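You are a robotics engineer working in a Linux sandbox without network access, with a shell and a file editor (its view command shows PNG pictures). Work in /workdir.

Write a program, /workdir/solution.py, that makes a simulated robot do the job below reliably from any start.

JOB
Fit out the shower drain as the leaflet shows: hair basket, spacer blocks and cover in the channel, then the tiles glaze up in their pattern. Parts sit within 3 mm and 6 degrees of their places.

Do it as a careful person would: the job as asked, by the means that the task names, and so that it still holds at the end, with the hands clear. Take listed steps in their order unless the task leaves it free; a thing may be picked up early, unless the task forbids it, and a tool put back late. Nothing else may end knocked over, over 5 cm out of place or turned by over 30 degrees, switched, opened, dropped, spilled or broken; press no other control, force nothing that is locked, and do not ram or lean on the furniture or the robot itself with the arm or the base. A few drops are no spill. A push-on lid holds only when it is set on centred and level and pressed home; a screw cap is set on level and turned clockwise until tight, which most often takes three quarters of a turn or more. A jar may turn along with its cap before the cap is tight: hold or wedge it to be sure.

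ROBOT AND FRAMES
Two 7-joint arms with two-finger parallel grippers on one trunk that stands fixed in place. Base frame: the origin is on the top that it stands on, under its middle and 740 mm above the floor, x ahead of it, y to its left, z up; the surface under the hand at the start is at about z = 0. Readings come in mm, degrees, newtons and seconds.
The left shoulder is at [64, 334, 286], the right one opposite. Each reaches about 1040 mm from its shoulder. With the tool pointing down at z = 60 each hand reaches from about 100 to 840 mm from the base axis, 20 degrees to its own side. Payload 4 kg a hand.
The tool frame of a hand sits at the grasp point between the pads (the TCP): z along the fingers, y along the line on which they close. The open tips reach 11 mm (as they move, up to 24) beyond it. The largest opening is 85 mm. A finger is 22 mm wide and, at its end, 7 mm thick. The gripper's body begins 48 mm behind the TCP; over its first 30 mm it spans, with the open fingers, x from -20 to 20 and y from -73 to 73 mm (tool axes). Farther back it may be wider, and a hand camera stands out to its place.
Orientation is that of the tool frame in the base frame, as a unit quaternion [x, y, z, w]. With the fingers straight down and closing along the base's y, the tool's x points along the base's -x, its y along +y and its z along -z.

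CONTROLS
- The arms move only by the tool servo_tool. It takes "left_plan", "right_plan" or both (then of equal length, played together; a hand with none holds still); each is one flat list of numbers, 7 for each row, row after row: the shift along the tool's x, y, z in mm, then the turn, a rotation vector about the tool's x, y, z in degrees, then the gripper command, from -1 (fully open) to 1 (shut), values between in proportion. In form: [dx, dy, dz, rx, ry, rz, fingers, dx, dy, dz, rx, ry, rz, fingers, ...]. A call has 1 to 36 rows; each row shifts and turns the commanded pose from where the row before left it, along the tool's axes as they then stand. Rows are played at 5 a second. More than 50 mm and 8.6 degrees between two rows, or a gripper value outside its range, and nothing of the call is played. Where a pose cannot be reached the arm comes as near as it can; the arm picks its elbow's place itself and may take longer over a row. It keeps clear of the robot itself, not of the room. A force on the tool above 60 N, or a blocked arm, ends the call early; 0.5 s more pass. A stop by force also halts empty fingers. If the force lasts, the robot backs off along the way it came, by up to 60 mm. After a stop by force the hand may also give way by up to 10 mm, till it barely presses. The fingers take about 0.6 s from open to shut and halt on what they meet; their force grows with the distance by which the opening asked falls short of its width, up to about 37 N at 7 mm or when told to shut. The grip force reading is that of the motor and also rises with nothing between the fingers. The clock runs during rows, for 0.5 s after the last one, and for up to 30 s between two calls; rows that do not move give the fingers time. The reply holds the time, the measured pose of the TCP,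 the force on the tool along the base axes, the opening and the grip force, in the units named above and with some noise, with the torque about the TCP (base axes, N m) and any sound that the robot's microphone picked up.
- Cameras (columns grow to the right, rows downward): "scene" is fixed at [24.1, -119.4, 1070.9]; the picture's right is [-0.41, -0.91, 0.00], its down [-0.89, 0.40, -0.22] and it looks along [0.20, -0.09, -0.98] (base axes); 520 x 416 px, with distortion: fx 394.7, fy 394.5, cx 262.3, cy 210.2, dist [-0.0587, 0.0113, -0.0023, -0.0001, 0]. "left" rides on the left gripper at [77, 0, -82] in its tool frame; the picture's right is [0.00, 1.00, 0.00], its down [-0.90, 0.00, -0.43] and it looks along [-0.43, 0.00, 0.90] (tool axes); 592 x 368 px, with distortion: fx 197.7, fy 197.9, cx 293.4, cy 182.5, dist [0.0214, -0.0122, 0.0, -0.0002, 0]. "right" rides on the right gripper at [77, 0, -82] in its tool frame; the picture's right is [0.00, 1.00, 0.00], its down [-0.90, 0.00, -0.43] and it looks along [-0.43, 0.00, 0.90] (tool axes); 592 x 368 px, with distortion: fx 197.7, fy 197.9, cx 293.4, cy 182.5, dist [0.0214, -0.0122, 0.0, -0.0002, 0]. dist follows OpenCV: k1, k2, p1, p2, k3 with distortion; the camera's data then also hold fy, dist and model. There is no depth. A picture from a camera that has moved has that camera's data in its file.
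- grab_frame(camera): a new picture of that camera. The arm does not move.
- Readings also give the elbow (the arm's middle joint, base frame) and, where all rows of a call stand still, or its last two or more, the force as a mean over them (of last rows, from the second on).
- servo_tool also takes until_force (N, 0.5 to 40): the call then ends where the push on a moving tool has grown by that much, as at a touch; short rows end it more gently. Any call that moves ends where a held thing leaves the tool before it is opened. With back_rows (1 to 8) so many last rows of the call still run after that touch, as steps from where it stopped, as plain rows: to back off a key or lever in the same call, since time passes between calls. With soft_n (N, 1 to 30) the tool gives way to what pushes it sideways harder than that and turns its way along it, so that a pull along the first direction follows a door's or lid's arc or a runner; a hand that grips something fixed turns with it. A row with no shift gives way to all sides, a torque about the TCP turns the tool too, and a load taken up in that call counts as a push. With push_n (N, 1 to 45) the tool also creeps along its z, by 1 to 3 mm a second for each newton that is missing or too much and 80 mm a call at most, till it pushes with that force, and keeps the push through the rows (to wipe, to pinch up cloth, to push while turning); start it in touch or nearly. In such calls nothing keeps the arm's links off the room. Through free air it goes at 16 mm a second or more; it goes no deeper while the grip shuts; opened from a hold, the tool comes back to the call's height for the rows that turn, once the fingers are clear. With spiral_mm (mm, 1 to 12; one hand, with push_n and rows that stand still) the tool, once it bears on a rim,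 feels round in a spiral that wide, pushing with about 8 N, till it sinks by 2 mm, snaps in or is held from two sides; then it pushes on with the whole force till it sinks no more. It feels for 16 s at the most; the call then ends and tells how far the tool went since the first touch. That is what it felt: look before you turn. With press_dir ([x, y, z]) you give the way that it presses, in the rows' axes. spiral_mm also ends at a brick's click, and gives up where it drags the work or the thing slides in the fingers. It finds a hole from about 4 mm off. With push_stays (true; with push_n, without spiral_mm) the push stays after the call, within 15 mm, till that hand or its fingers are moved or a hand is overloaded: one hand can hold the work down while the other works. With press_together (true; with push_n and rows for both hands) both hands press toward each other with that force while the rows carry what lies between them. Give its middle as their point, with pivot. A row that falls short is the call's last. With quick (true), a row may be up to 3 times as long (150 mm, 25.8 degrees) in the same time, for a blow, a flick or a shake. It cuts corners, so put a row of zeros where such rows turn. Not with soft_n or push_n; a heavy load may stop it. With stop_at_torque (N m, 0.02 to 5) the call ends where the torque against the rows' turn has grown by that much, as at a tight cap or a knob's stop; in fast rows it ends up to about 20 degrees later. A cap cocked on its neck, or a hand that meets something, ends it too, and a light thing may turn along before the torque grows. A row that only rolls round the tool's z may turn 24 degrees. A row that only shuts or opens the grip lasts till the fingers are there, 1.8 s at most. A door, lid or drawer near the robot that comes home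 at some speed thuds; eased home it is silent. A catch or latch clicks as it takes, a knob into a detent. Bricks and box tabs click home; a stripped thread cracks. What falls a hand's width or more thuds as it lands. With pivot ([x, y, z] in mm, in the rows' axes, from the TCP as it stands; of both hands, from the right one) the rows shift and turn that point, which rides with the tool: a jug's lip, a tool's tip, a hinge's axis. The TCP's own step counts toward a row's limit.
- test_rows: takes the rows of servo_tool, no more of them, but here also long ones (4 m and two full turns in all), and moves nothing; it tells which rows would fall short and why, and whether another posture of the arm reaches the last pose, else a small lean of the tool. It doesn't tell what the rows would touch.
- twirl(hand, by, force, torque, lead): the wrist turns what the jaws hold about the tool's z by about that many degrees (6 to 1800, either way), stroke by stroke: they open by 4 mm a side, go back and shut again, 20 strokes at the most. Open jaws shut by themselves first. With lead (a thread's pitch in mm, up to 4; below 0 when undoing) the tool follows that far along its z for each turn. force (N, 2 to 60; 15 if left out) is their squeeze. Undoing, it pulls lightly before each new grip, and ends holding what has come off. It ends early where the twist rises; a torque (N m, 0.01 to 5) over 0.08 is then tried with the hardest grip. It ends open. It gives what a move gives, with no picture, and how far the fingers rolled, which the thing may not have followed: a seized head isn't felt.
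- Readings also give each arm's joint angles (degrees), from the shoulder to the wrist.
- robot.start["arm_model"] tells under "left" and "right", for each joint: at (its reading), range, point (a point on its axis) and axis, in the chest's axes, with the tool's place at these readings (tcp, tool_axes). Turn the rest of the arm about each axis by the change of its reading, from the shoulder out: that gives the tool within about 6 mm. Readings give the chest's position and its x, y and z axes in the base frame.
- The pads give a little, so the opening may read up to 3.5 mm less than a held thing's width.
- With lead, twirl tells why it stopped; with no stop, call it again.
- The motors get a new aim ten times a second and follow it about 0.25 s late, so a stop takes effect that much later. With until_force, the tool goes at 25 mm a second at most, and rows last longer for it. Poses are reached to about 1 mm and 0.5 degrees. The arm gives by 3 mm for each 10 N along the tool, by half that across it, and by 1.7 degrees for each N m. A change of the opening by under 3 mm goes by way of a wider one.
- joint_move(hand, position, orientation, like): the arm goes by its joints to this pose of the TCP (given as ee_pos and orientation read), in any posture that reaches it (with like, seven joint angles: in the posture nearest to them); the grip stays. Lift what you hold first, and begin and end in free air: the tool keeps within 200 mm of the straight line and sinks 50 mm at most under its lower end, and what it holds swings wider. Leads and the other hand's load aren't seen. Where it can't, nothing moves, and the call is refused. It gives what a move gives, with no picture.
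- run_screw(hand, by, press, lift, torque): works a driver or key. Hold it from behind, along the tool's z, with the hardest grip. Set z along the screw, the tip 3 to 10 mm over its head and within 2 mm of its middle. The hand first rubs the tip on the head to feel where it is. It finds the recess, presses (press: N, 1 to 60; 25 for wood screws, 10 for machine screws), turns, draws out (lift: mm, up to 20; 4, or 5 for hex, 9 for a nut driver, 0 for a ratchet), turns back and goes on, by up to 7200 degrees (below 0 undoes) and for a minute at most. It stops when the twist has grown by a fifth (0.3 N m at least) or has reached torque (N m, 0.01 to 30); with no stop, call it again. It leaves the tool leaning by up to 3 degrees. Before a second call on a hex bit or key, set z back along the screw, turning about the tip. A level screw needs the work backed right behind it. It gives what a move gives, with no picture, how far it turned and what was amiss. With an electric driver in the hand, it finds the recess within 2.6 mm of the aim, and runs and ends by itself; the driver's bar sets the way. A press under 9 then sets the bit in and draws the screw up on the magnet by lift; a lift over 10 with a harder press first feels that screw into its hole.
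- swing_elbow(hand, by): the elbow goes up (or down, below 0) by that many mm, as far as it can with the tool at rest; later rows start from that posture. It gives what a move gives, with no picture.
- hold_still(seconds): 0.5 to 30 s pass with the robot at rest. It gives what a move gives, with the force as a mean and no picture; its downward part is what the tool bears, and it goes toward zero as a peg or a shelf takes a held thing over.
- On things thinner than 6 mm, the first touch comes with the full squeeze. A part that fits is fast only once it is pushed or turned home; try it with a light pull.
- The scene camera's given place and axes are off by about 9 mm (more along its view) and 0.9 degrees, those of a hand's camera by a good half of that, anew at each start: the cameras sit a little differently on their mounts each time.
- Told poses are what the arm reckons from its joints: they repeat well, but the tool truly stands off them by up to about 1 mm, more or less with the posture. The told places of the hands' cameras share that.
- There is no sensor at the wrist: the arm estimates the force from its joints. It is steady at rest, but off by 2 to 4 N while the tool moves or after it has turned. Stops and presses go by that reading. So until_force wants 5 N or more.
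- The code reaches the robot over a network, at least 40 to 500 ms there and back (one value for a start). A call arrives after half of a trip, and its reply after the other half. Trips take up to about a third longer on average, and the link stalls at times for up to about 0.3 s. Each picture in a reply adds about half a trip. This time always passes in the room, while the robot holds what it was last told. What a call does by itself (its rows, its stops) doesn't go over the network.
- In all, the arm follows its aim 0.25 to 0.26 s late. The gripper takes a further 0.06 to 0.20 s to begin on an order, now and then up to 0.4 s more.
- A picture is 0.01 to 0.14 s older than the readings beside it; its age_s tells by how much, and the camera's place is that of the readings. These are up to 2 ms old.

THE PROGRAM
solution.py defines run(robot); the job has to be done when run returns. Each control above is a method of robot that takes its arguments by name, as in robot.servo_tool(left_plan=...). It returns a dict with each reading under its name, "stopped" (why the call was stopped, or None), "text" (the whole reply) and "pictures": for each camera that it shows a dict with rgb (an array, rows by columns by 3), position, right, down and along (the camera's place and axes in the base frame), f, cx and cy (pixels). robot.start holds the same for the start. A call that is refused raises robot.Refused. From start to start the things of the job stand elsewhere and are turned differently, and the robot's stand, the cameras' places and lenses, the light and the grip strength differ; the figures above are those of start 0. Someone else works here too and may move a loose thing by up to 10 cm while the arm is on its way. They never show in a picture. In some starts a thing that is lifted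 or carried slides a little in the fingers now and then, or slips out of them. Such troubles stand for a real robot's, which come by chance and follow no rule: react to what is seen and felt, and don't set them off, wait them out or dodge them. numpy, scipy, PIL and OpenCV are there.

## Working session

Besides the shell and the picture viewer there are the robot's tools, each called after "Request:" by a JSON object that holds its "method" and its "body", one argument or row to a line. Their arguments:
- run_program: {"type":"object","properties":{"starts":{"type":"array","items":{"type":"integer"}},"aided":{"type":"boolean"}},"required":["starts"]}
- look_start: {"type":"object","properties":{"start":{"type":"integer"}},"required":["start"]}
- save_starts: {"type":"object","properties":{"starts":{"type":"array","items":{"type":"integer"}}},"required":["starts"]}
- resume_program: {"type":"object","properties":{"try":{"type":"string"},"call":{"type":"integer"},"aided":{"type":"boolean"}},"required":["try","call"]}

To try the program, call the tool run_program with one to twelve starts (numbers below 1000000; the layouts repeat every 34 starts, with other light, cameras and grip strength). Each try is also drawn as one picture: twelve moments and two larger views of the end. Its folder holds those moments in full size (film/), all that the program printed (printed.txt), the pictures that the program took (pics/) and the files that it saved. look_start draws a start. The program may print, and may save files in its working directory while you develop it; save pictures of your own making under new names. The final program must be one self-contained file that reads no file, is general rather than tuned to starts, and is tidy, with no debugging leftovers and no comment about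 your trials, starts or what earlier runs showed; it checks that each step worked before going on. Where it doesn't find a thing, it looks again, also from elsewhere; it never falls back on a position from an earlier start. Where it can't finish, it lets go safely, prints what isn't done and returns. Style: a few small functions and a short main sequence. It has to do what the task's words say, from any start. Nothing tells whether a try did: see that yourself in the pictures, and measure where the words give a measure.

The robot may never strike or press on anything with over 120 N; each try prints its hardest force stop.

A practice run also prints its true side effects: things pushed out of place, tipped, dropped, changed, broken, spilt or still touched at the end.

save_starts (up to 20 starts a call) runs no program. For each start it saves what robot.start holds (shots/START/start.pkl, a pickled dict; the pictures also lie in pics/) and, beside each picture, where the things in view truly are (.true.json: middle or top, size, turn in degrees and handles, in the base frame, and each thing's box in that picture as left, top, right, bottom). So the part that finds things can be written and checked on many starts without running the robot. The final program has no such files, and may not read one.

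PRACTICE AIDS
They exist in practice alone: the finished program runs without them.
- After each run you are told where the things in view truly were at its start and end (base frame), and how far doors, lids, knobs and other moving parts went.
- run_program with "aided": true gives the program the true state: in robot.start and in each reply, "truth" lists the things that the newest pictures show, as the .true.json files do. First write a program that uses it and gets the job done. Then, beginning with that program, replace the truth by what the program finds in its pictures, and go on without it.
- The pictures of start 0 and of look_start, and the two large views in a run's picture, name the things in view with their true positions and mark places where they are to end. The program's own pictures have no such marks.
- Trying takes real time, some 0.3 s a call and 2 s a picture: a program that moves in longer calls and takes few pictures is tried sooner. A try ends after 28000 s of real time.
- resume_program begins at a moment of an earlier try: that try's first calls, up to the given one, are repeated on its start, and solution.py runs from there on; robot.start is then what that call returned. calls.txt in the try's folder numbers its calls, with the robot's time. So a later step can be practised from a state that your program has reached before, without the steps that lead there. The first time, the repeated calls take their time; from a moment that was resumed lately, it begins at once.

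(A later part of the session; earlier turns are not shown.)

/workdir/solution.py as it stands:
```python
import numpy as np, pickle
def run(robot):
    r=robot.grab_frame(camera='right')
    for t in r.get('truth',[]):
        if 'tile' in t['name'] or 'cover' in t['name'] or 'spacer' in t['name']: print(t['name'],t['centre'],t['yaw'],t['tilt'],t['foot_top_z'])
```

```bash
cd /workdir && wc -l dev/src/*.py && cat dev/build.sh && ls runs dev
```

```text
  105 dev/src/a_geom.py
  169 dev/src/b_arm.py
   44 dev/src/c_route.py
   93 dev/src/d_view.py
  252 dev/src/e_model.py
   58 dev/src/ee_calib.py
  138 dev/src/f_scene.py
  161 dev/src/g_plan.py
  298 dev/src/h_act.py
 1318 total
#!/bin/bash
cd /workdir; cat dev/src/*.py "$@" > solution.py; python3 -c "import ast;ast.parse(open('solution.py').read())"; wc -l solution.py
dev:
a.png
b.png
ba1.py
ba2.py
base.py
build.sh
c.png
cam.py
load.py
m0.png
m18.png
m27.png
m9.png
meas.py
meas2.py
meas3.py
montage.py
mount10.pkl
mount14.pkl
mount3.pkl
mount31.pkl
off3.npy
show.py
solution_009.py
src
t1.py
t10.py
t11.py
t12.py
t13.py
t14.py
t15.py
t16.py
t17.py
t18.py
t19.py
t2.py
t20.py
t21.py
t22.py
t23.py
t24.py
t25.py
t26.py
t3.py
t4.py
t5.py
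t6.py
t7.py
t8.py
t9.py
tail_debug.py
tail_survey.py
tkin.py
v.png
v1.png
v2.png
view.py
views3.pkl

runs:
003_start3
004_start3
005_start3
006_start3
007_start10
007_start14
007_start3
007_start31
008_start19
008_start6
008_start8
009_start17
009_start19
009_start32
009_start8
010_start8
```

```bash
cd /workdir && cat dev/src/a_geom.py dev/src/b_arm.py dev/src/c_route.py
```

```text
"""Fit out a tile-in shower drain: hair basket, spacer blocks, cover, then the tiles.

Lengths are in mm and angles in degrees; a pose is a 4 x 4 matrix in the base frame.
"""
from copy import copy
from dataclasses import dataclass, field

import cv2
import numpy as np
from scipy import ndimage
from scipy.optimize import least_squares
from scipy.spatial.transform import Rotation


class Trouble(Exception):
    """A step did not work out."""


# ---------------------------------------------------------------- poses and solids

def shift(x=0.0, y=0.0, z=0.0):
    offset = np.stack(np.broadcast_arrays(x, y, z), -1)
    pose = np.tile(np.eye(4), offset.shape[:-1] + (1, 1))
    pose[..., :3, 3] = offset
    return pose


def turn(axis, angle):
    angle = np.radians(angle)
    i, j = {'x': (1, 2), 'y': (2, 0), 'z': (0, 1)}[axis]
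    pose = np.tile(np.eye(4), np.shape(angle) + (1, 1))
    pose[..., i, i] = pose[..., j, j] = np.cos(angle)
    pose[..., j, i], pose[..., i, j] = np.sin(angle), -np.sin(angle)
    return pose


def flat(x, y, z=0.0, yaw=0.0):
    return shift(x, y, z) @ turn('z', yaw)


def pointing_down(yaw=0.0, tilt=0.0):
    """Tool axes; the camera is on the side opposite to yaw, and a tilt lowers it."""
    return turn('z', yaw) @ turn('y', 180.0 - np.asarray(tilt))


def from_steps(steps):
    """Poses from shifts and rotation vectors."""
    steps = np.asarray(steps, float)
    pose = shift(steps[..., 0], steps[..., 1], steps[..., 2])
    pose[..., :3, :3] = Rotation.from_rotvec(steps[..., 3:].copy(), degrees=True).as_matrix()
    return pose


def to_steps(pose):
    return np.r_[pose[:3, 3], Rotation.from_matrix(pose[:3, :3]).as_rotvec(degrees=True)]


def inv(pose):
    return np.linalg.inv(pose)


def apply(pose, points):
    return np.asarray(points) @ np.swapaxes(pose[..., :3, :3], -1, -2) + pose[..., None, :3, 3]


def yaw_of(pose):
    return np.degrees(np.arctan2(pose[..., 1, 0], pose[..., 0, 0]))


def apart(a, b):
    """Distance between two poses as seen from above."""
    return np.linalg.norm(a[..., :2, 3] - b[..., :2, 3], axis=-1)


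@dataclass
class Solid:
    """A box, grown all round by a radius."""
    pose: np.ndarray
    half: tuple
    radius: float = 0.0

    def distance(self, points):
        over = np.abs((points - self.pose[:3, 3]) @ self.pose[:3, :3]) - self.half
        outside = np.sqrt((np.maximum(over, 0) ** 2).sum(-1))
        return outside + np.minimum(over.max(-1), 0) - self.radius

    def hides(self, eye, points):
        """Whether the solid stands between the eye and each of the points."""
        eye, points = apply(inv(self.pose), [eye]), apply(inv(self.pose), points)
        faces = np.multiply.outer((-1, 1), np.add(self.half, self.radius + 1))[:, None]
        shares = (faces - eye) / (points - eye + 1e-9)
        return shares.min(0).max(-1).clip(0) < shares.max(0).min(-1).clip(None, 0.98)


def box(half_x, half_y, bottom, top, x=0.0, y=0.0):
    return Solid(shift(x, y, (bottom + top) / 2), (half_x, half_y, (top - bottom) / 2))


def rod(a, b, radius):
    a, b = np.asarray(a, float), np.asarray(b, float)
    pose = shift(*(a + b) / 2)
    pose[:3, :3] = Rotation.align_vectors(b - a, [0, 0, 1])[0].as_matrix()
    return Solid(pose, (0, 0, np.linalg.norm(b - a) / 2), radius)


# ---------------------------------------------------------------- the arms

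SIDE = {'left': 1, 'right': -1}
BASE_X, BASE_Y, SHOULDER_Z = 60.0, 330.0, 285.7
UPPER_ARM, FOREARM, WRIST = 420.8, 314.4, 309.6
SHOULDER_OFFSET, ELBOW_OFFSET = 11.8, -12.8
JOINT_LOW = np.array([-175, -126, -175, 2, -175, -117, -175])
JOINT_HIGH = np.array([175, 126, 175, 145, 175, 117, 175])
WIDE_OPEN = 85.0
POST = [rod((0, 0, 0), (0, 0, 40), 44), Solid(shift(-12, 0, 92), (93, 27, 13)),
        rod((-72, 0, 90), (-72, 0, 100), 36), rod((0, 0, 100), (-240, 0, 1000), 21)]


def other(hand):
    return 'left' if hand == 'right' else 'right'


def tip_reach(opening):
    """How far the finger tips stand out beyond the TCP."""
    return float(np.interp(opening, [0, 21, 43, 56, 70, 85], [24, 24, 22, 20, 16.4, 11]))


def forward(hand, q):
    """Shoulder, elbow and wrist points and the tool's pose for joint angles."""
    s, q = SIDE[hand], np.moveaxis(np.asarray(q, float), -1, 0)
    shoulder = (shift(BASE_X, s * BASE_Y, SHOULDER_Z) @ turn('z', -s * q[0])
                @ shift(y=s * SHOULDER_OFFSET))
    elbow = (shoulder @ turn('y', q[1]) @ turn('z', s * q[2])
             @ shift(0, s * ELBOW_OFFSET, UPPER_ARM))
    wrist = elbow @ turn('y', q[3]) @ shift(z=FOREARM)
    tool = (wrist @ turn('z', s * q[4]) @ turn('y', q[5]) @ turn('z', s * q[6] + 180)
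            @ shift(z=WRIST))
    return shoulder[..., :3, 3], elbow[..., :3, 3], wrist[..., :3, 3], tool


def inverse(hand, tool):
    """Elbow-up joint angles for tool poses, and the degrees left to the nearest joint limit."""
    s = SIDE[hand]
    wrist = (tool @ shift(z=-WRIST))[..., :3, 3] - (BASE_X, s * BASE_Y, SHOULDER_Z)
    x, y, z = np.moveaxis(wrist, -1, 0)
    aside = s * (SHOULDER_OFFSET + ELBOW_OFFSET)
    out = np.sqrt(np.maximum(x * x + y * y - aside ** 2, 1))
    heading = np.degrees(np.arctan2(y, x) - np.arctan2(aside, out))
    cosine = (out * out + z * z - UPPER_ARM ** 2 - FOREARM ** 2) / (2 * UPPER_ARM * FOREARM)
    bend = np.arccos(np.clip(cosine, -1, 1))
    lean = np.degrees(np.arctan2(out, z) - np.arctan2(FOREARM * np.sin(bend),
                                                      UPPER_ARM + FOREARM * np.cos(bend)))
    bend = np.degrees(bend)
    rest = turn('y', -lean - bend) @ turn('z', -heading) @ tool @ turn('z', 180)
    sign = np.where(rest[..., 0, 2] < 0, -1, 1)
    roll = np.degrees(np.arctan2(sign * rest[..., 1, 2], sign * rest[..., 0, 2]))
    pitch = sign * np.degrees(np.arccos(np.clip(rest[..., 2, 2], -1, 1)))
    spin = np.degrees(np.arctan2(sign * rest[..., 2, 1], -sign * rest[..., 2, 0]))
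    q = np.stack([-s * heading, lean, 0 * lean, bend, s * roll, pitch, s * spin], -1)
    room = np.minimum(q - JOINT_LOW, JOINT_HIGH - q).min(-1)
    return q, np.minimum(room, bend - 15)


def hand_balls(opening):
    """Balls (x, y, z, radius) in the tool frame that fill the hand and its line of sight."""
    gap, tip = opening / 2, tip_reach(opening)
    knuckle = np.array([gap + 25.5, tip - 51])
    crank = np.array([55, -63.5]) + (np.sqrt(gap) * 1.1, -0.55 * gap)
    finger = [(x, gap + 3.5, tip - z, 3.5) for x in (-7.5, 0, 7.5) for z in (3.5, 10)]
    finger += [(side * x, y, z, r) for side in (1, -1) for x, y, z, r in (
        (5, gap + 6, tip - 19, 6.5), (4, gap + 11, tip - 31, 9), (13, gap + 7.5, tip - 44.5, 7),
        *((7, *knuckle + t * (crank - knuckle), 6.5) for t in np.linspace(0, 1, 5)))]
    finger += [(0, 18, -68, 22), (0, 38, -85, 19), (82, 7, -100, 22), (45, 20, -205, 34)]
    body = [(0, 0, -112, 42), (-40, 0, -100, 20), (55, 0, -118, 14)]
    body += [(0, 0, z, 44) for z in (-155, -200, -250)]
    sight = [(60, 0, -60, 10), (42, 0, -36, 10)]
    return np.array(finger + [(x, -y, z, r) for x, y, z, r in finger] + body + sight, float)


def arm_solids(hand, q):
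    """Base column, upper arm, forearm, wrist and gripper of an arm."""
    shoulder, elbow, wrist, tool = forward(hand, q)
    body, camera = apply(tool, [(0, 0, -20), (80, 0, -100)])
    return [rod((BASE_X, SIDE[hand] * BASE_Y, 0), (BASE_X, SIDE[hand] * BASE_Y, 260), 47),
            rod(shoulder, elbow, 56), rod(elbow, wrist, 50), rod(wrist, body, 70),
            rod(body, camera, 35)]


def clearance(hand, q, balls, solids):
    """Least distance from an arm and its hand's balls to the solids and to its own base."""
    shoulder, elbow, wrist, tool = forward(hand, q)
    at_hand = apply(tool, balls[:, :3])
    links = [a + t * (b - a) for a, b in ((shoulder, elbow), (elbow, wrist))
             for t in (0.25, 0.5, 0.75, 1)]
    points = np.concatenate([at_hand, np.stack(links, -2)], -2)
    radii = np.r_[balls[:, 3], [50] * len(links)]
    column = arm_solids(hand, np.zeros(7))[0]
    gaps = [(column.distance(at_hand) - balls[:, 3]).min(-1) - 10]
    gaps += [(solid.distance(points) - radii).min(-1) for solid in solids]
    return np.min(gaps, 0)


class Arm:
    """Commands and readings of one arm; `shared` holds the robot's latest reply."""

    def __init__(self, robot, hand, shared):
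        self.robot, self.hand, self.shared = robot, hand, shared
        self.aim, self.asked = self.tool, WIDE_OPEN
        picture = shared['pictures'][hand]
        camera = shift(*picture['position'])
        axes = np.array([picture['right'], picture['down'], picture['along']], float).T
        camera[:3, :3] = Rotation.from_matrix(axes).as_matrix()
        self.mount = inv(self.tool) @ camera

    def reading(self, name):
        return np.array(self.shared[f'{self.hand}_{name}'], float)

    @property
    def tool(self):
        pose = shift(*self.reading('ee_pos'))
        pose[:3, :3] = Rotation.from_quat(self.reading('orientation')).as_matrix()
        return pose

    @property
    def joints(self):
        return self.reading('joint angles')

    @property
    def opening(self):
        return float(self.reading('opening'))

    def call(self, control, aim, **arguments):
        """Run a control; tell whether the tool came to the aim."""
        self.shared.update(control(**arguments))
        miss = to_steps(inv(aim) @ self.tool)
        arrived = (not self.shared['stopped'] and np.linalg.norm(miss[:3]) < 3
                   and np.linalg.norm(miss[3:]) < 2)
        self.aim = aim if arrived else self.tool
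        return arrived

    def rows(self, goal, pace):
        whole = to_steps(inv(self.aim) @ goal)
        count = int(min(34, 1 + max(np.linalg.norm(whole[:3]) / pace,
                                    np.linalg.norm(whole[3:]) / 5)))
        way = from_steps(np.linspace(0, 1, count + 1)[:, None] * whole)
        fingers = 1 - 2 * self.asked / WIDE_OPEN
        return [float(value) for step in inv(way[:-1]) @ way[1:]
                for value in (*to_steps(step), fingers)]

    def slide(self, goal, pace=20.0, **guard):
        """Move the tool in a straight line, by `pace` a row."""
        plan = {f'{self.hand}_plan': self.rows(goal, pace)}
        return self.call(self.robot.servo_tool, goal, **plan, **guard)

    def steer(self, goal, pace=20.0, **guard):
        """Slide, allowing for the way by which the tool now stands off its aim."""
        return self.slide(goal @ inv(self.tool) @ self.aim, pace, **guard)

    def fingers(self, opening):
        self.asked = float(np.clip(opening, 0, WIDE_OPEN))
        plan = {f'{self.hand}_plan': self.rows(self.aim, 1.0) * 3}
        self.call(self.robot.servo_tool, self.aim, **plan)

    def swing(self, q):
        """Move by the joints to a posture."""
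        goal = forward(self.hand, q)[3]
        quaternion = Rotation.from_matrix(goal[:3, :3]).as_quat()
        try:
            return self.call(self.robot.joint_move, goal, hand=self.hand, like=q.tolist(),
                             position=goal[:3, 3].tolist(), orientation=quaternion.tolist())
        except self.robot.Refused:
            return False


def sweep(a, b):
    """Postures along the joints' straight way, close enough to test for collisions."""
    count = 2 + int((np.abs(b - a) * (10, 10, 6, 9, 5, 6, 2.5)).max() / 12)
    return np.linspace(a, b, count)


def detours(hand, q):
    """The posture itself and others with the tool raised, drawn in or stretched out."""
    tool = forward(hand, q)[3]
    out = tool[:2, 3] - (BASE_X, SIDE[hand] * BASE_Y)
    rise, reach = np.reshape(np.meshgrid([0, 40, 100, 180, 260], [0, -70, 70, -150, 150]), (2, -1))
    x, y = np.outer(out / np.linalg.norm(out), reach)
    postures, room = inverse(hand, shift(x, y, rise) @ tool)
    postures[0], room[0] = q, 90
    return [(r + 1.2 * abs(d), p) for r, d, p, left in zip(rise, reach, postures, room) if left > 1]


def route(hand, start, goal, balls, solids):
    """Postures that lead to the goal clear of the solids, or None."""
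    needed = min(15, clearance(hand, np.array([start, goal]), balls, solids).min() - 2)

    def clear(a, b):
        return clearance(hand, sweep(a, b), balls, solids).min() >= needed

    if clear(start, goal):
        return [goal]
    leaving = [(cost, q) for cost, q in detours(hand, start) if clear(start, q)]
    arriving = [(cost, q) for cost, q in detours(hand, goal) if clear(q, goal)]
    pairs = sorted(((c + d, a, b) for c, a in leaving for d, b in arriving), key=lambda p: p[0])
    return next(([a, b, goal] for _, a, b in pairs if clear(a, b)), None)


def follow(arm, postures):
    """Go through the postures in swings short enough to stay near their chords."""
    for goal in postures:
        start = arm.joints
        if np.abs(goal - start).max() < 1:
            continue
        count = 1 + int(abs(goal[0] + goal[2] - start[0] - start[2]) / 60)
        if not all(arm.swing(q) for q in np.linspace(start, goal, count + 1)[1:]):
            return False
    return True
```

```bash
cd /workdir && cat dev/src/d_view.py dev/src/e_model.py
```

```text
# ---------------------------------------------------------------- pictures

ZOOM = 2
LATTICE = np.reshape(np.meshgrid(*[np.linspace(-1, 1, 9)] * 3), (3, -1)).T
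SPOKES = LATTICE / np.maximum(np.linalg.norm(LATTICE, axis=1, keepdims=True), 1e-6)


class View:
    """An undistorted, enlarged picture of a hand camera."""

    def __init__(self, arm, picture, blockers):
        self.arm, self.tool = arm, arm.tool
        self.blockers = blockers + finger_solids(self.tool, arm.opening)
        lens = np.array([[picture['f'], 0, picture['cx']],
                         [0, picture.get('fy', picture['f']), picture['cy']], [0, 0, 1]])
        self.lens = np.diag([ZOOM, ZOOM, 1]) @ lens
        rgb = np.ascontiguousarray(picture['rgb'], np.uint8)
        self.size = (ZOOM * rgb.shape[1], ZOOM * rgb.shape[0])
        maps = cv2.initUndistortRectifyMap(lens, np.array(picture.get('dist', [0.0] * 5), float),
                                           None, self.lens, self.size, cv2.CV_32FC1)
        self.rgb = cv2.remap(rgb, *maps, cv2.INTER_CUBIC)
        framed = cv2.remap(np.ones(rgb.shape[:2], np.uint8), *maps, cv2.INTER_NEAREST)
        self.framed = cv2.erode(framed, np.ones((9, 9)), borderValue=0)
        self.uncover([])

    @property
    def camera(self):
        return self.tool @ self.arm.mount

    def pixels(self, points):
        local = apply(inv(self.camera), points) @ self.lens.T
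        return local[..., :2] / np.maximum(local[..., 2:], 1.0)

    def sample(self, pixels, image=None):
        image = self.rgb if image is None else image
        grid = np.float32(pixels).reshape(-1, pixels.shape[-2], 2)
        values = cv2.remap(image, grid, None, cv2.INTER_LINEAR)
        return values.reshape(pixels.shape[:-1] + image.shape[2:])

    def from_above(self, frame, size, image=None):
        """The picture laid onto a plane; `frame` takes (column, row) to the base frame."""
        warp = self.lens @ (inv(self.camera) @ frame)[:3, [0, 1, 3]]
        laid = cv2.warpPerspective(self.rgb if image is None else image, warp, size,
                                   flags=cv2.INTER_LINEAR | cv2.WARP_INVERSE_MAP)
        column, row = np.meshgrid(np.arange(size[0]), np.arange(size[1]), sparse=True)
        laid[warp[2, 0] * column + warp[2, 1] * row + warp[2, 2] < 1] = 0
        return laid

    def uncover(self, solids):
        """Mark as open the pixels that look past the robot and past these solids."""
        self.open, to_camera = self.framed.copy(), inv(self.camera)
        for solid in self.blockers + solids:
            points = apply(solid.pose, LATTICE * solid.half + SPOKES * solid.radius)
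            points = points[apply(to_camera, points)[:, 2] > 8]
            if len(points):
                cv2.fillConvexPoly(self.open, cv2.convexHull(np.int32(self.pixels(points))), 0)


def finger_solids(tool, opening):
    """What the gripper hides from its own camera."""
    gap, tip = opening / 2, tip_reach(opening)
    parts = [box(22, 80, -90, -46)]
    for side in (1, -1):
        parts += [box(11.5, 4.5, tip - 38, tip - 1, y=side * (gap + 3.5)),
                  box(8, 5, tip - 38, tip - 8, y=side * (gap + 9)),
                  box(20, 9, -60, tip - 37, y=side * (gap + 7)),
                  box(15, 30, -60, tip - 42, y=side * (gap + 20))]
    return [Solid(tool @ part.pose, part.half, 0.7) for part in parts]


def ground(area, z, cell):
    """Frame and size of a grid that covers the area (x0, x1, y0, y1) at a height."""
    x0, x1, y0, y1 = area
    frame = shift(x0, y0, z) @ np.diag([cell, cell, 1, 1])
    return frame, (int((x1 - x0) / cell), int((y1 - y0) / cell))


def tint(rgb):
    """Red over green and green over blue, as logarithms."""
    return -np.diff(np.log(np.float32(rgb) + 10), axis=-1)


def bare_table(view, frame, size):
    """Where the view shows the table's own colour, and where it shows the plane at all."""
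    laid, seen = view.from_above(frame, size), view.from_above(frame, size, view.open) > 0
    warm, light = tint(cv2.blur(laid, (3, 3))), laid.mean(-1)
    likely = seen & (warm.min(-1) > 0.08) & (light > 90)
    if not likely.any():
        return likely, seen
    usual = np.median(warm[likely], 0)
    share = warm / usual
    return (seen & (share.min(-1) > 0.5) & (share.max(-1) < 2.4)
            & (light > 0.4 * np.median(light[likely]))), seen


# ---------------------------------------------------------------- shapes of the things
# A shape is a list of edge points: place, direction, the way its face looks, group and shade.
# Groups 0 to 3 are the four sides, group 4 is a telling mark and group 5 is faint detail.
# Inner faces of steel look dark: shade is 1 if such a face is over the edge, -1 if under it.

UP = (0, 0, 1)


def line(a, b, facing=UP, group=0, shade=0):
    a, b = np.array(a, float), np.array(b, float)
    length = np.linalg.norm(b - a)
    count = int(min(length / 2, 60))
    return [(*a + t * (b - a), *(b - a) / length, *facing, group, shade)
            for t in (np.arange(count) + 0.5) / count]


def rectangle(half_x, half_y, z, walls=0, shade=0):
    """Four edges, of a top face or (walls 1, -1) of outer or inner walls."""
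    corners = [(half_x, -half_y, z), (half_x, half_y, z), (-half_x, half_y, z), (-half_x, -half_y, z)]
    outward = np.array([(1, 0, 0), (0, 1, 0), (-1, 0, 0), (0, -1, 0)])
    return [point for k in range(4) for point in line(
        corners[k], corners[(k + 1) % 4], walls * outward[k] if walls else UP, k, shade)]


def circle(radius, z, x=0.0, walls=0, group=None, count=32):
    angles = 2 * np.pi * np.arange(count) / count
    return [(x + radius * c, radius * s, z, -s, c, 0, *((c, s, 0) if walls else UP),
             4 * k // count if group is None else group, 0)
            for k, (c, s) in enumerate(zip(np.cos(angles), np.sin(angles)))]


def printed(a, b, group):
    """A line on a leaflet, between points given across and up its face."""
    return line(*apply(LEAN, [(0, *a), (0, *b)]), -LEAN[:3, 0], group)


@dataclass(eq=False)
class Kind:
    """A kind of thing. Its frame stands in the middle of its foot, with y across the grip."""
    name: str
    edges: list
    body: list
    level: float            # height of the outline that it is searched by
    symmetry: float = 180   # the turn after which it looks the same; 0 if round
    grips: tuple = ()       # place of the finger tips and width; the first is the one to fit it by
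    touch: tuple = ()       # where a finger presses on it to drag it

    def __post_init__(self):
        self.edges = np.array(self.edges, float)
        self.radius = np.linalg.norm(self.edges[:, :2], axis=1).max()

    def spread(self, across, up=0.0, tip=0.0):
        """Doubt about a pose, as shifts and turns that move the edges by these lengths."""
        degrees = 45 / self.radius
        return np.array([across, across, up, tip * 1.5, tip * degrees,
                         across * degrees * bool(self.symmetry)])


BASKET_Z, FLOOR_Z, COVER_Z, RIM_Z = 12.0, 46.0, 60.0, 62.0
PIN_X, CELL_PITCH, CELL_FLOOR = 111.3, 49.0, 4.0
GLAZES = {'green': (-0.18, 0.33), 'white': (0.05, 0.08), 'blue': (-0.25, -0.28)}
LEAN = turn('y', 30)
TILE = Kind('tile', rectangle(22.2, 22.2, 10.7) + rectangle(22.2, 22.2, 0.3, walls=1),
            [box(22.5, 22.5, 0, 11)], 10.7, 90, [(shift(z=5.3), 45)], (0, 0, 11))
SPACER = Kind('spacer block', rectangle(28.8, 10.8, 13.8) + rectangle(28.8, 10.8, 0.2, walls=1)
              + circle(3.7, 13.8, 16, group=4, count=12) + circle(3.7, 13.8, -16, group=4, count=12),
              [box(29, 11, 0, 14)], 13.8, 180, [(shift(z=3.5), 22), (flat(0, 0, 3.5, 90), 58)],
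              (0, 0, 14))
BASKET = Kind('hair basket', circle(20.5, 26) + circle(18, 26) + circle(20, 0, walls=1)
              + circle(7, 45.2, group=4, count=20),
              [box(19, 19, 0, 26), box(7, 7, 26, 46)], 26, 0, [(shift(z=35), 14)])
RIBS = [point for x in CELL_PITCH * np.arange(-2, 3) for side in (1, -1)
        for z, shade in ((CELL_FLOOR, 1), (7, -1))
        for point in line((x + side, -20, z), (x + side, 20, z), (side, 0, 0), 5, shade)]
COVER = Kind('cover', rectangle(149, 26.5, 8.5) + rectangle(149, 26.5, 0, walls=1) + RIBS
             + rectangle(146, 23.5, 8.5, walls=-1, shade=-1) + rectangle(146, 23.5, 8.5, walls=1)
             + rectangle(146, 23.5, CELL_FLOOR, walls=-1, shade=1),
             [box(149, 26.5, 0, 8.5)], 8.5, 180, [(shift(z=3.3), 53)], (CELL_PITCH / 2, 0, CELL_FLOOR))
CHANNEL = Kind('channel', rectangle(156, 36, RIM_Z) + rectangle(153, 33, RIM_Z, walls=1)
               + rectangle(153, 33, RIM_Z, walls=-1, shade=-1)
               + rectangle(153, 33, FLOOR_Z, walls=-1) + circle(22.3, FLOOR_Z, group=4, count=48)
               + line((-157, 45, FLOOR_Z), (157, 45, FLOOR_Z), (0, 1, 0.6), 1)
               + line((-157, -45, FLOOR_Z), (157, -45, FLOOR_Z), (0, -1, 0.6), 3),
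               [box(180, 47, 0, 10), box(157, 45, 0, FLOOR_Z)]
               + [box(156, 1.5, FLOOR_Z, RIM_Z, y=y) for y in (-34.5, 34.5)]
               + [box(1.5, 36, FLOOR_Z, RIM_Z, x=x) for x in (-154.5, 154.5)], RIM_Z)
LEAFLET = Kind('leaflet', printed((-210, 6.5), (0, 6.5), 0) + printed((0, 6.5), (210, 6.5), 2)
               + printed((210, 6.5), (210, 200), 1) + printed((-210, 6.5), (-210, 200), 3),
               [Solid(LEAN @ shift(3, 0, 157), (3, 210, 150), 2), box(98, 210, 0, 5, x=100)],
               6.5 * LEAN[2, 2])


@dataclass(eq=False)
class Thing:
    kind: Kind
    pose: np.ndarray
    colour: str = ''
    gauged: dict = field(default_factory=dict)      # its pose as each hand measured it

    @property
    def name(self):
        return f'{self.colour} {self.kind.name}'.strip()

    @property
    def solids(self):
        return [Solid(self.pose @ solid.pose, solid.half, solid.radius) for solid in self.kind.body]

    @property
    def points(self):
        """Points that fill its bounds."""
        return np.concatenate([apply(solid.pose, LATTICE * solid.half) for solid in self.solids])


# ---------------------------------------------------------------- finding and measuring

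def visible(kind, pose, view, screens):
    """The edge points that a view shows, and the directions across them, from dark to light."""
    points, eye = apply(pose, kind.edges[:, :3]), view.camera[:3, 3]
    along, facing = kind.edges[:, 3:6] @ pose[:3, :3].T, kind.edges[:, 6:9] @ pose[:3, :3].T
    pixels = view.pixels(points)
    keep = (((facing * (eye - points)).sum(1) > 0.08 * np.linalg.norm(eye - points, axis=1))
            & (view.sample(pixels, view.open) > 0))
    for solid in screens:
        keep &= ~solid.hides(eye, points)
    across = (view.pixels(points + along) - pixels)[:, ::-1] * (1, -1)
    darkward = view.pixels(points + kind.edges[:, 10:] * pose[:3, 2]) - pixels
    across[(across * darkward).sum(1) > 0] *= -1
    across /= np.linalg.norm(across, axis=1, keepdims=True) + 1e-9
    return kind.edges[keep], across[keep]


def step_across(view, pixels, across, shaded=False):
    """The change of colour over edge points; over shaded ones only a rise counts."""
    rise = np.float32(view.sample(pixels + across)) - view.sample(pixels - across)
    rise = np.where(np.reshape(shaded, (-1, 1)), rise.clip(0), rise)
    return np.sqrt((rise * rise).sum(-1))


def fit(kind, pose, views, spread, screens=(), rounds=12):
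    """The pose near this one at which the shape's edges lie best on the pictures' edges."""
    seen = [(view, *visible(kind, pose, view, screens)) for view in views]
    seen = [entry for entry in seen if len(entry[1]) > 8]
    free = np.flatnonzero(spread)
    spread = np.array(spread, float)[free]
    mean, scatter = np.zeros(len(free)), np.diag(spread ** 2)
    random = np.random.default_rng(0)
    steps = np.zeros((60 * len(free), 6))
    for _ in range(rounds if seen else 0):
        steps[:, free] = random.multivariate_normal(mean, scatter, len(steps))
        score = -3 * ((steps[:, free] / spread) ** 2).sum(1)
        for view, edges, across in seen:
            pixels = view.pixels(apply(pose @ from_steps(steps), edges[:, :3]))
            width = np.maximum(0.5 * (pixels * across).sum(-1).std(0), 0.6 * ZOOM)[:, None]
            score += np.sqrt(step_across(view, pixels, across * width, edges[:, 10]) + 6).sum(-1)
        best = steps[np.argsort(-score)[:len(steps) // 8]][:, free]
        mean, scatter = best.mean(0), 0.15 * scatter + 1.2 * np.cov(best.T).reshape(scatter.shape)
    steps[0, free] = mean
    return pose @ from_steps(steps[0])


def match(kind, pose, views, screens):
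    """Mean strength of the pictures' edges under the shape's edges."""
    strengths = [0.0]
    for view in views:
        edges, across = visible(kind, pose, view, screens)
        if len(edges):
            pixels = view.pixels(apply(pose, edges[:, :3]))
            strengths += list(np.sqrt(step_across(view, pixels, 0.6 * ZOOM * across, edges[:, 10])))
    return np.mean(strengths)


def locate(kind, pose, views, spread, screens):
    """The better one of a narrow and a wide fit."""
    poses = [fit(kind, pose, views, widen * spread, screens) for widen in (1, 2.5)]
    return max(poses, key=lambda pose: match(kind, pose, views, screens))


def support(kind, pose, views, screens=()):
    """Share of each group of the shape's edges that the pictures bear out; nan where unseen."""
    hits, counts = np.zeros(6), np.zeros(6)
    for view in views:
        edges, across = visible(kind, pose, view, screens)
        if len(edges):
            pixels = view.pixels(apply(pose, edges[:, :3]))
            over = step_across(view, pixels, ZOOM * across, edges[:, 10])
            lengthwise = step_across(view, pixels, ZOOM * across[:, ::-1] * (1, -1))
            group = edges[:, 9].astype(int)
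            hits += np.bincount(group, over > 14 + 2 * lengthwise, 6)
            counts += np.bincount(group, minlength=6)
    return np.where(counts > 3, (hits + 4) / (counts + 6), np.nan)[:5]


def belief(kind, pose, views, screens=(), groups=3):
    """From 0 to 1, how surely the thing is there: its weakest edges count most."""
    shares = support(kind, pose, views, screens)
    shares = shares[~np.isnan(shares)]
    return (2 * shares.min() + shares.mean()) / 3 if len(shares) >= groups else 0.0


def edge_field(views, frame, size):
    """Mean direction of the edges that the views show on a plane, as cos and sin of twice it."""
    total, count = np.zeros((2, size[1], size[0]), np.float32), 0.3
    for view in views:
        laid = np.float32(view.from_above(frame, size))
        dx, dy = cv2.Sobel(laid, -1, 1, 0) / 4, cv2.Sobel(laid, -1, 0, 1) / 4
        xx, xy, yy = (dx * dx).sum(-1), (dx * dy).sum(-1), (dy * dy).sum(-1)
        seen = cv2.erode(view.from_above(frame, size, view.open), np.ones((3, 3)))
        total += seen * np.array([xx - yy, 2 * xy]) / (xx + yy + 35 ** 2)
        count = count + seen
    return total / count


def scan(kind, views, area, z=0.0, most=12, cell=2.0):
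    """The likeliest poses, standing at a height, for a shape's outline."""
    frame, size = ground(area, z + kind.level, cell)
    directions = edge_field(views, frame, size)
    outline = kind.edges[np.isclose(kind.edges[:, 2], kind.level)]
    radius = int(kind.radius / cell) + 2
    span = 15 if kind is LEAFLET else max(kind.symmetry, 0.1) / 2
    yaws = np.arange(-span, span, 120 / radius)
    weights = np.bincount(outline[:, 9].astype(int))[outline[:, 9].astype(int)] ** -0.5
    scores = []
    for yaw in yaws:
        column, row, _ = np.int32(np.round(apply(turn('z', yaw), outline[:, :3]) / cell)).T + radius
        normal = np.arctan2(outline[:, 4], outline[:, 3]) + np.radians(yaw + 90)
        kernels = np.zeros((2, 2 * radius + 1, 2 * radius + 1), np.float32)
        for kernel, wave in zip(kernels, (np.cos(2 * normal), np.sin(2 * normal))):
            np.add.at(kernel, (row, column), wave * weights / weights.sum())
        scores.append(sum(cv2.filter2D(part, -1, kernel, borderType=cv2.BORDER_CONSTANT)
                          for part, kernel in zip(directions, kernels)))
    best, which = np.max(scores, 0), np.argmax(scores, 0)
    rows, columns = np.nonzero((best == cv2.dilate(best, np.ones((13, 13)))) & (best > 0.15))
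    order = np.argsort(-best[rows, columns])[:most]
    return [flat(area[0] + cell * c, area[2] + cell * r, z, yaws[which[r, c]])
            for r, c in zip(rows[order], columns[order])]


def colour_of(pose, views, screens):
    """The glaze of a tile, from the view with the least glare on it."""
    points = apply(pose, LATTICE[::4] * (15, 15, 0) + (0, 0, TILE.level))
    colours = []
    for view in views:
        pixels = view.pixels(points)
        keep = view.sample(pixels, view.open) > 0
        for solid in screens:
            keep &= ~solid.hides(view.camera[:3, 3], points)
        if keep.mean() > 0.5:
            colours.append(np.median(view.sample(pixels)[keep], 0))
    seen = tint(min(colours, key=sum, default=(255, 255, 255)))
    return min(GLAZES, key=lambda name: np.linalg.norm(seen - GLAZES[name]))
```

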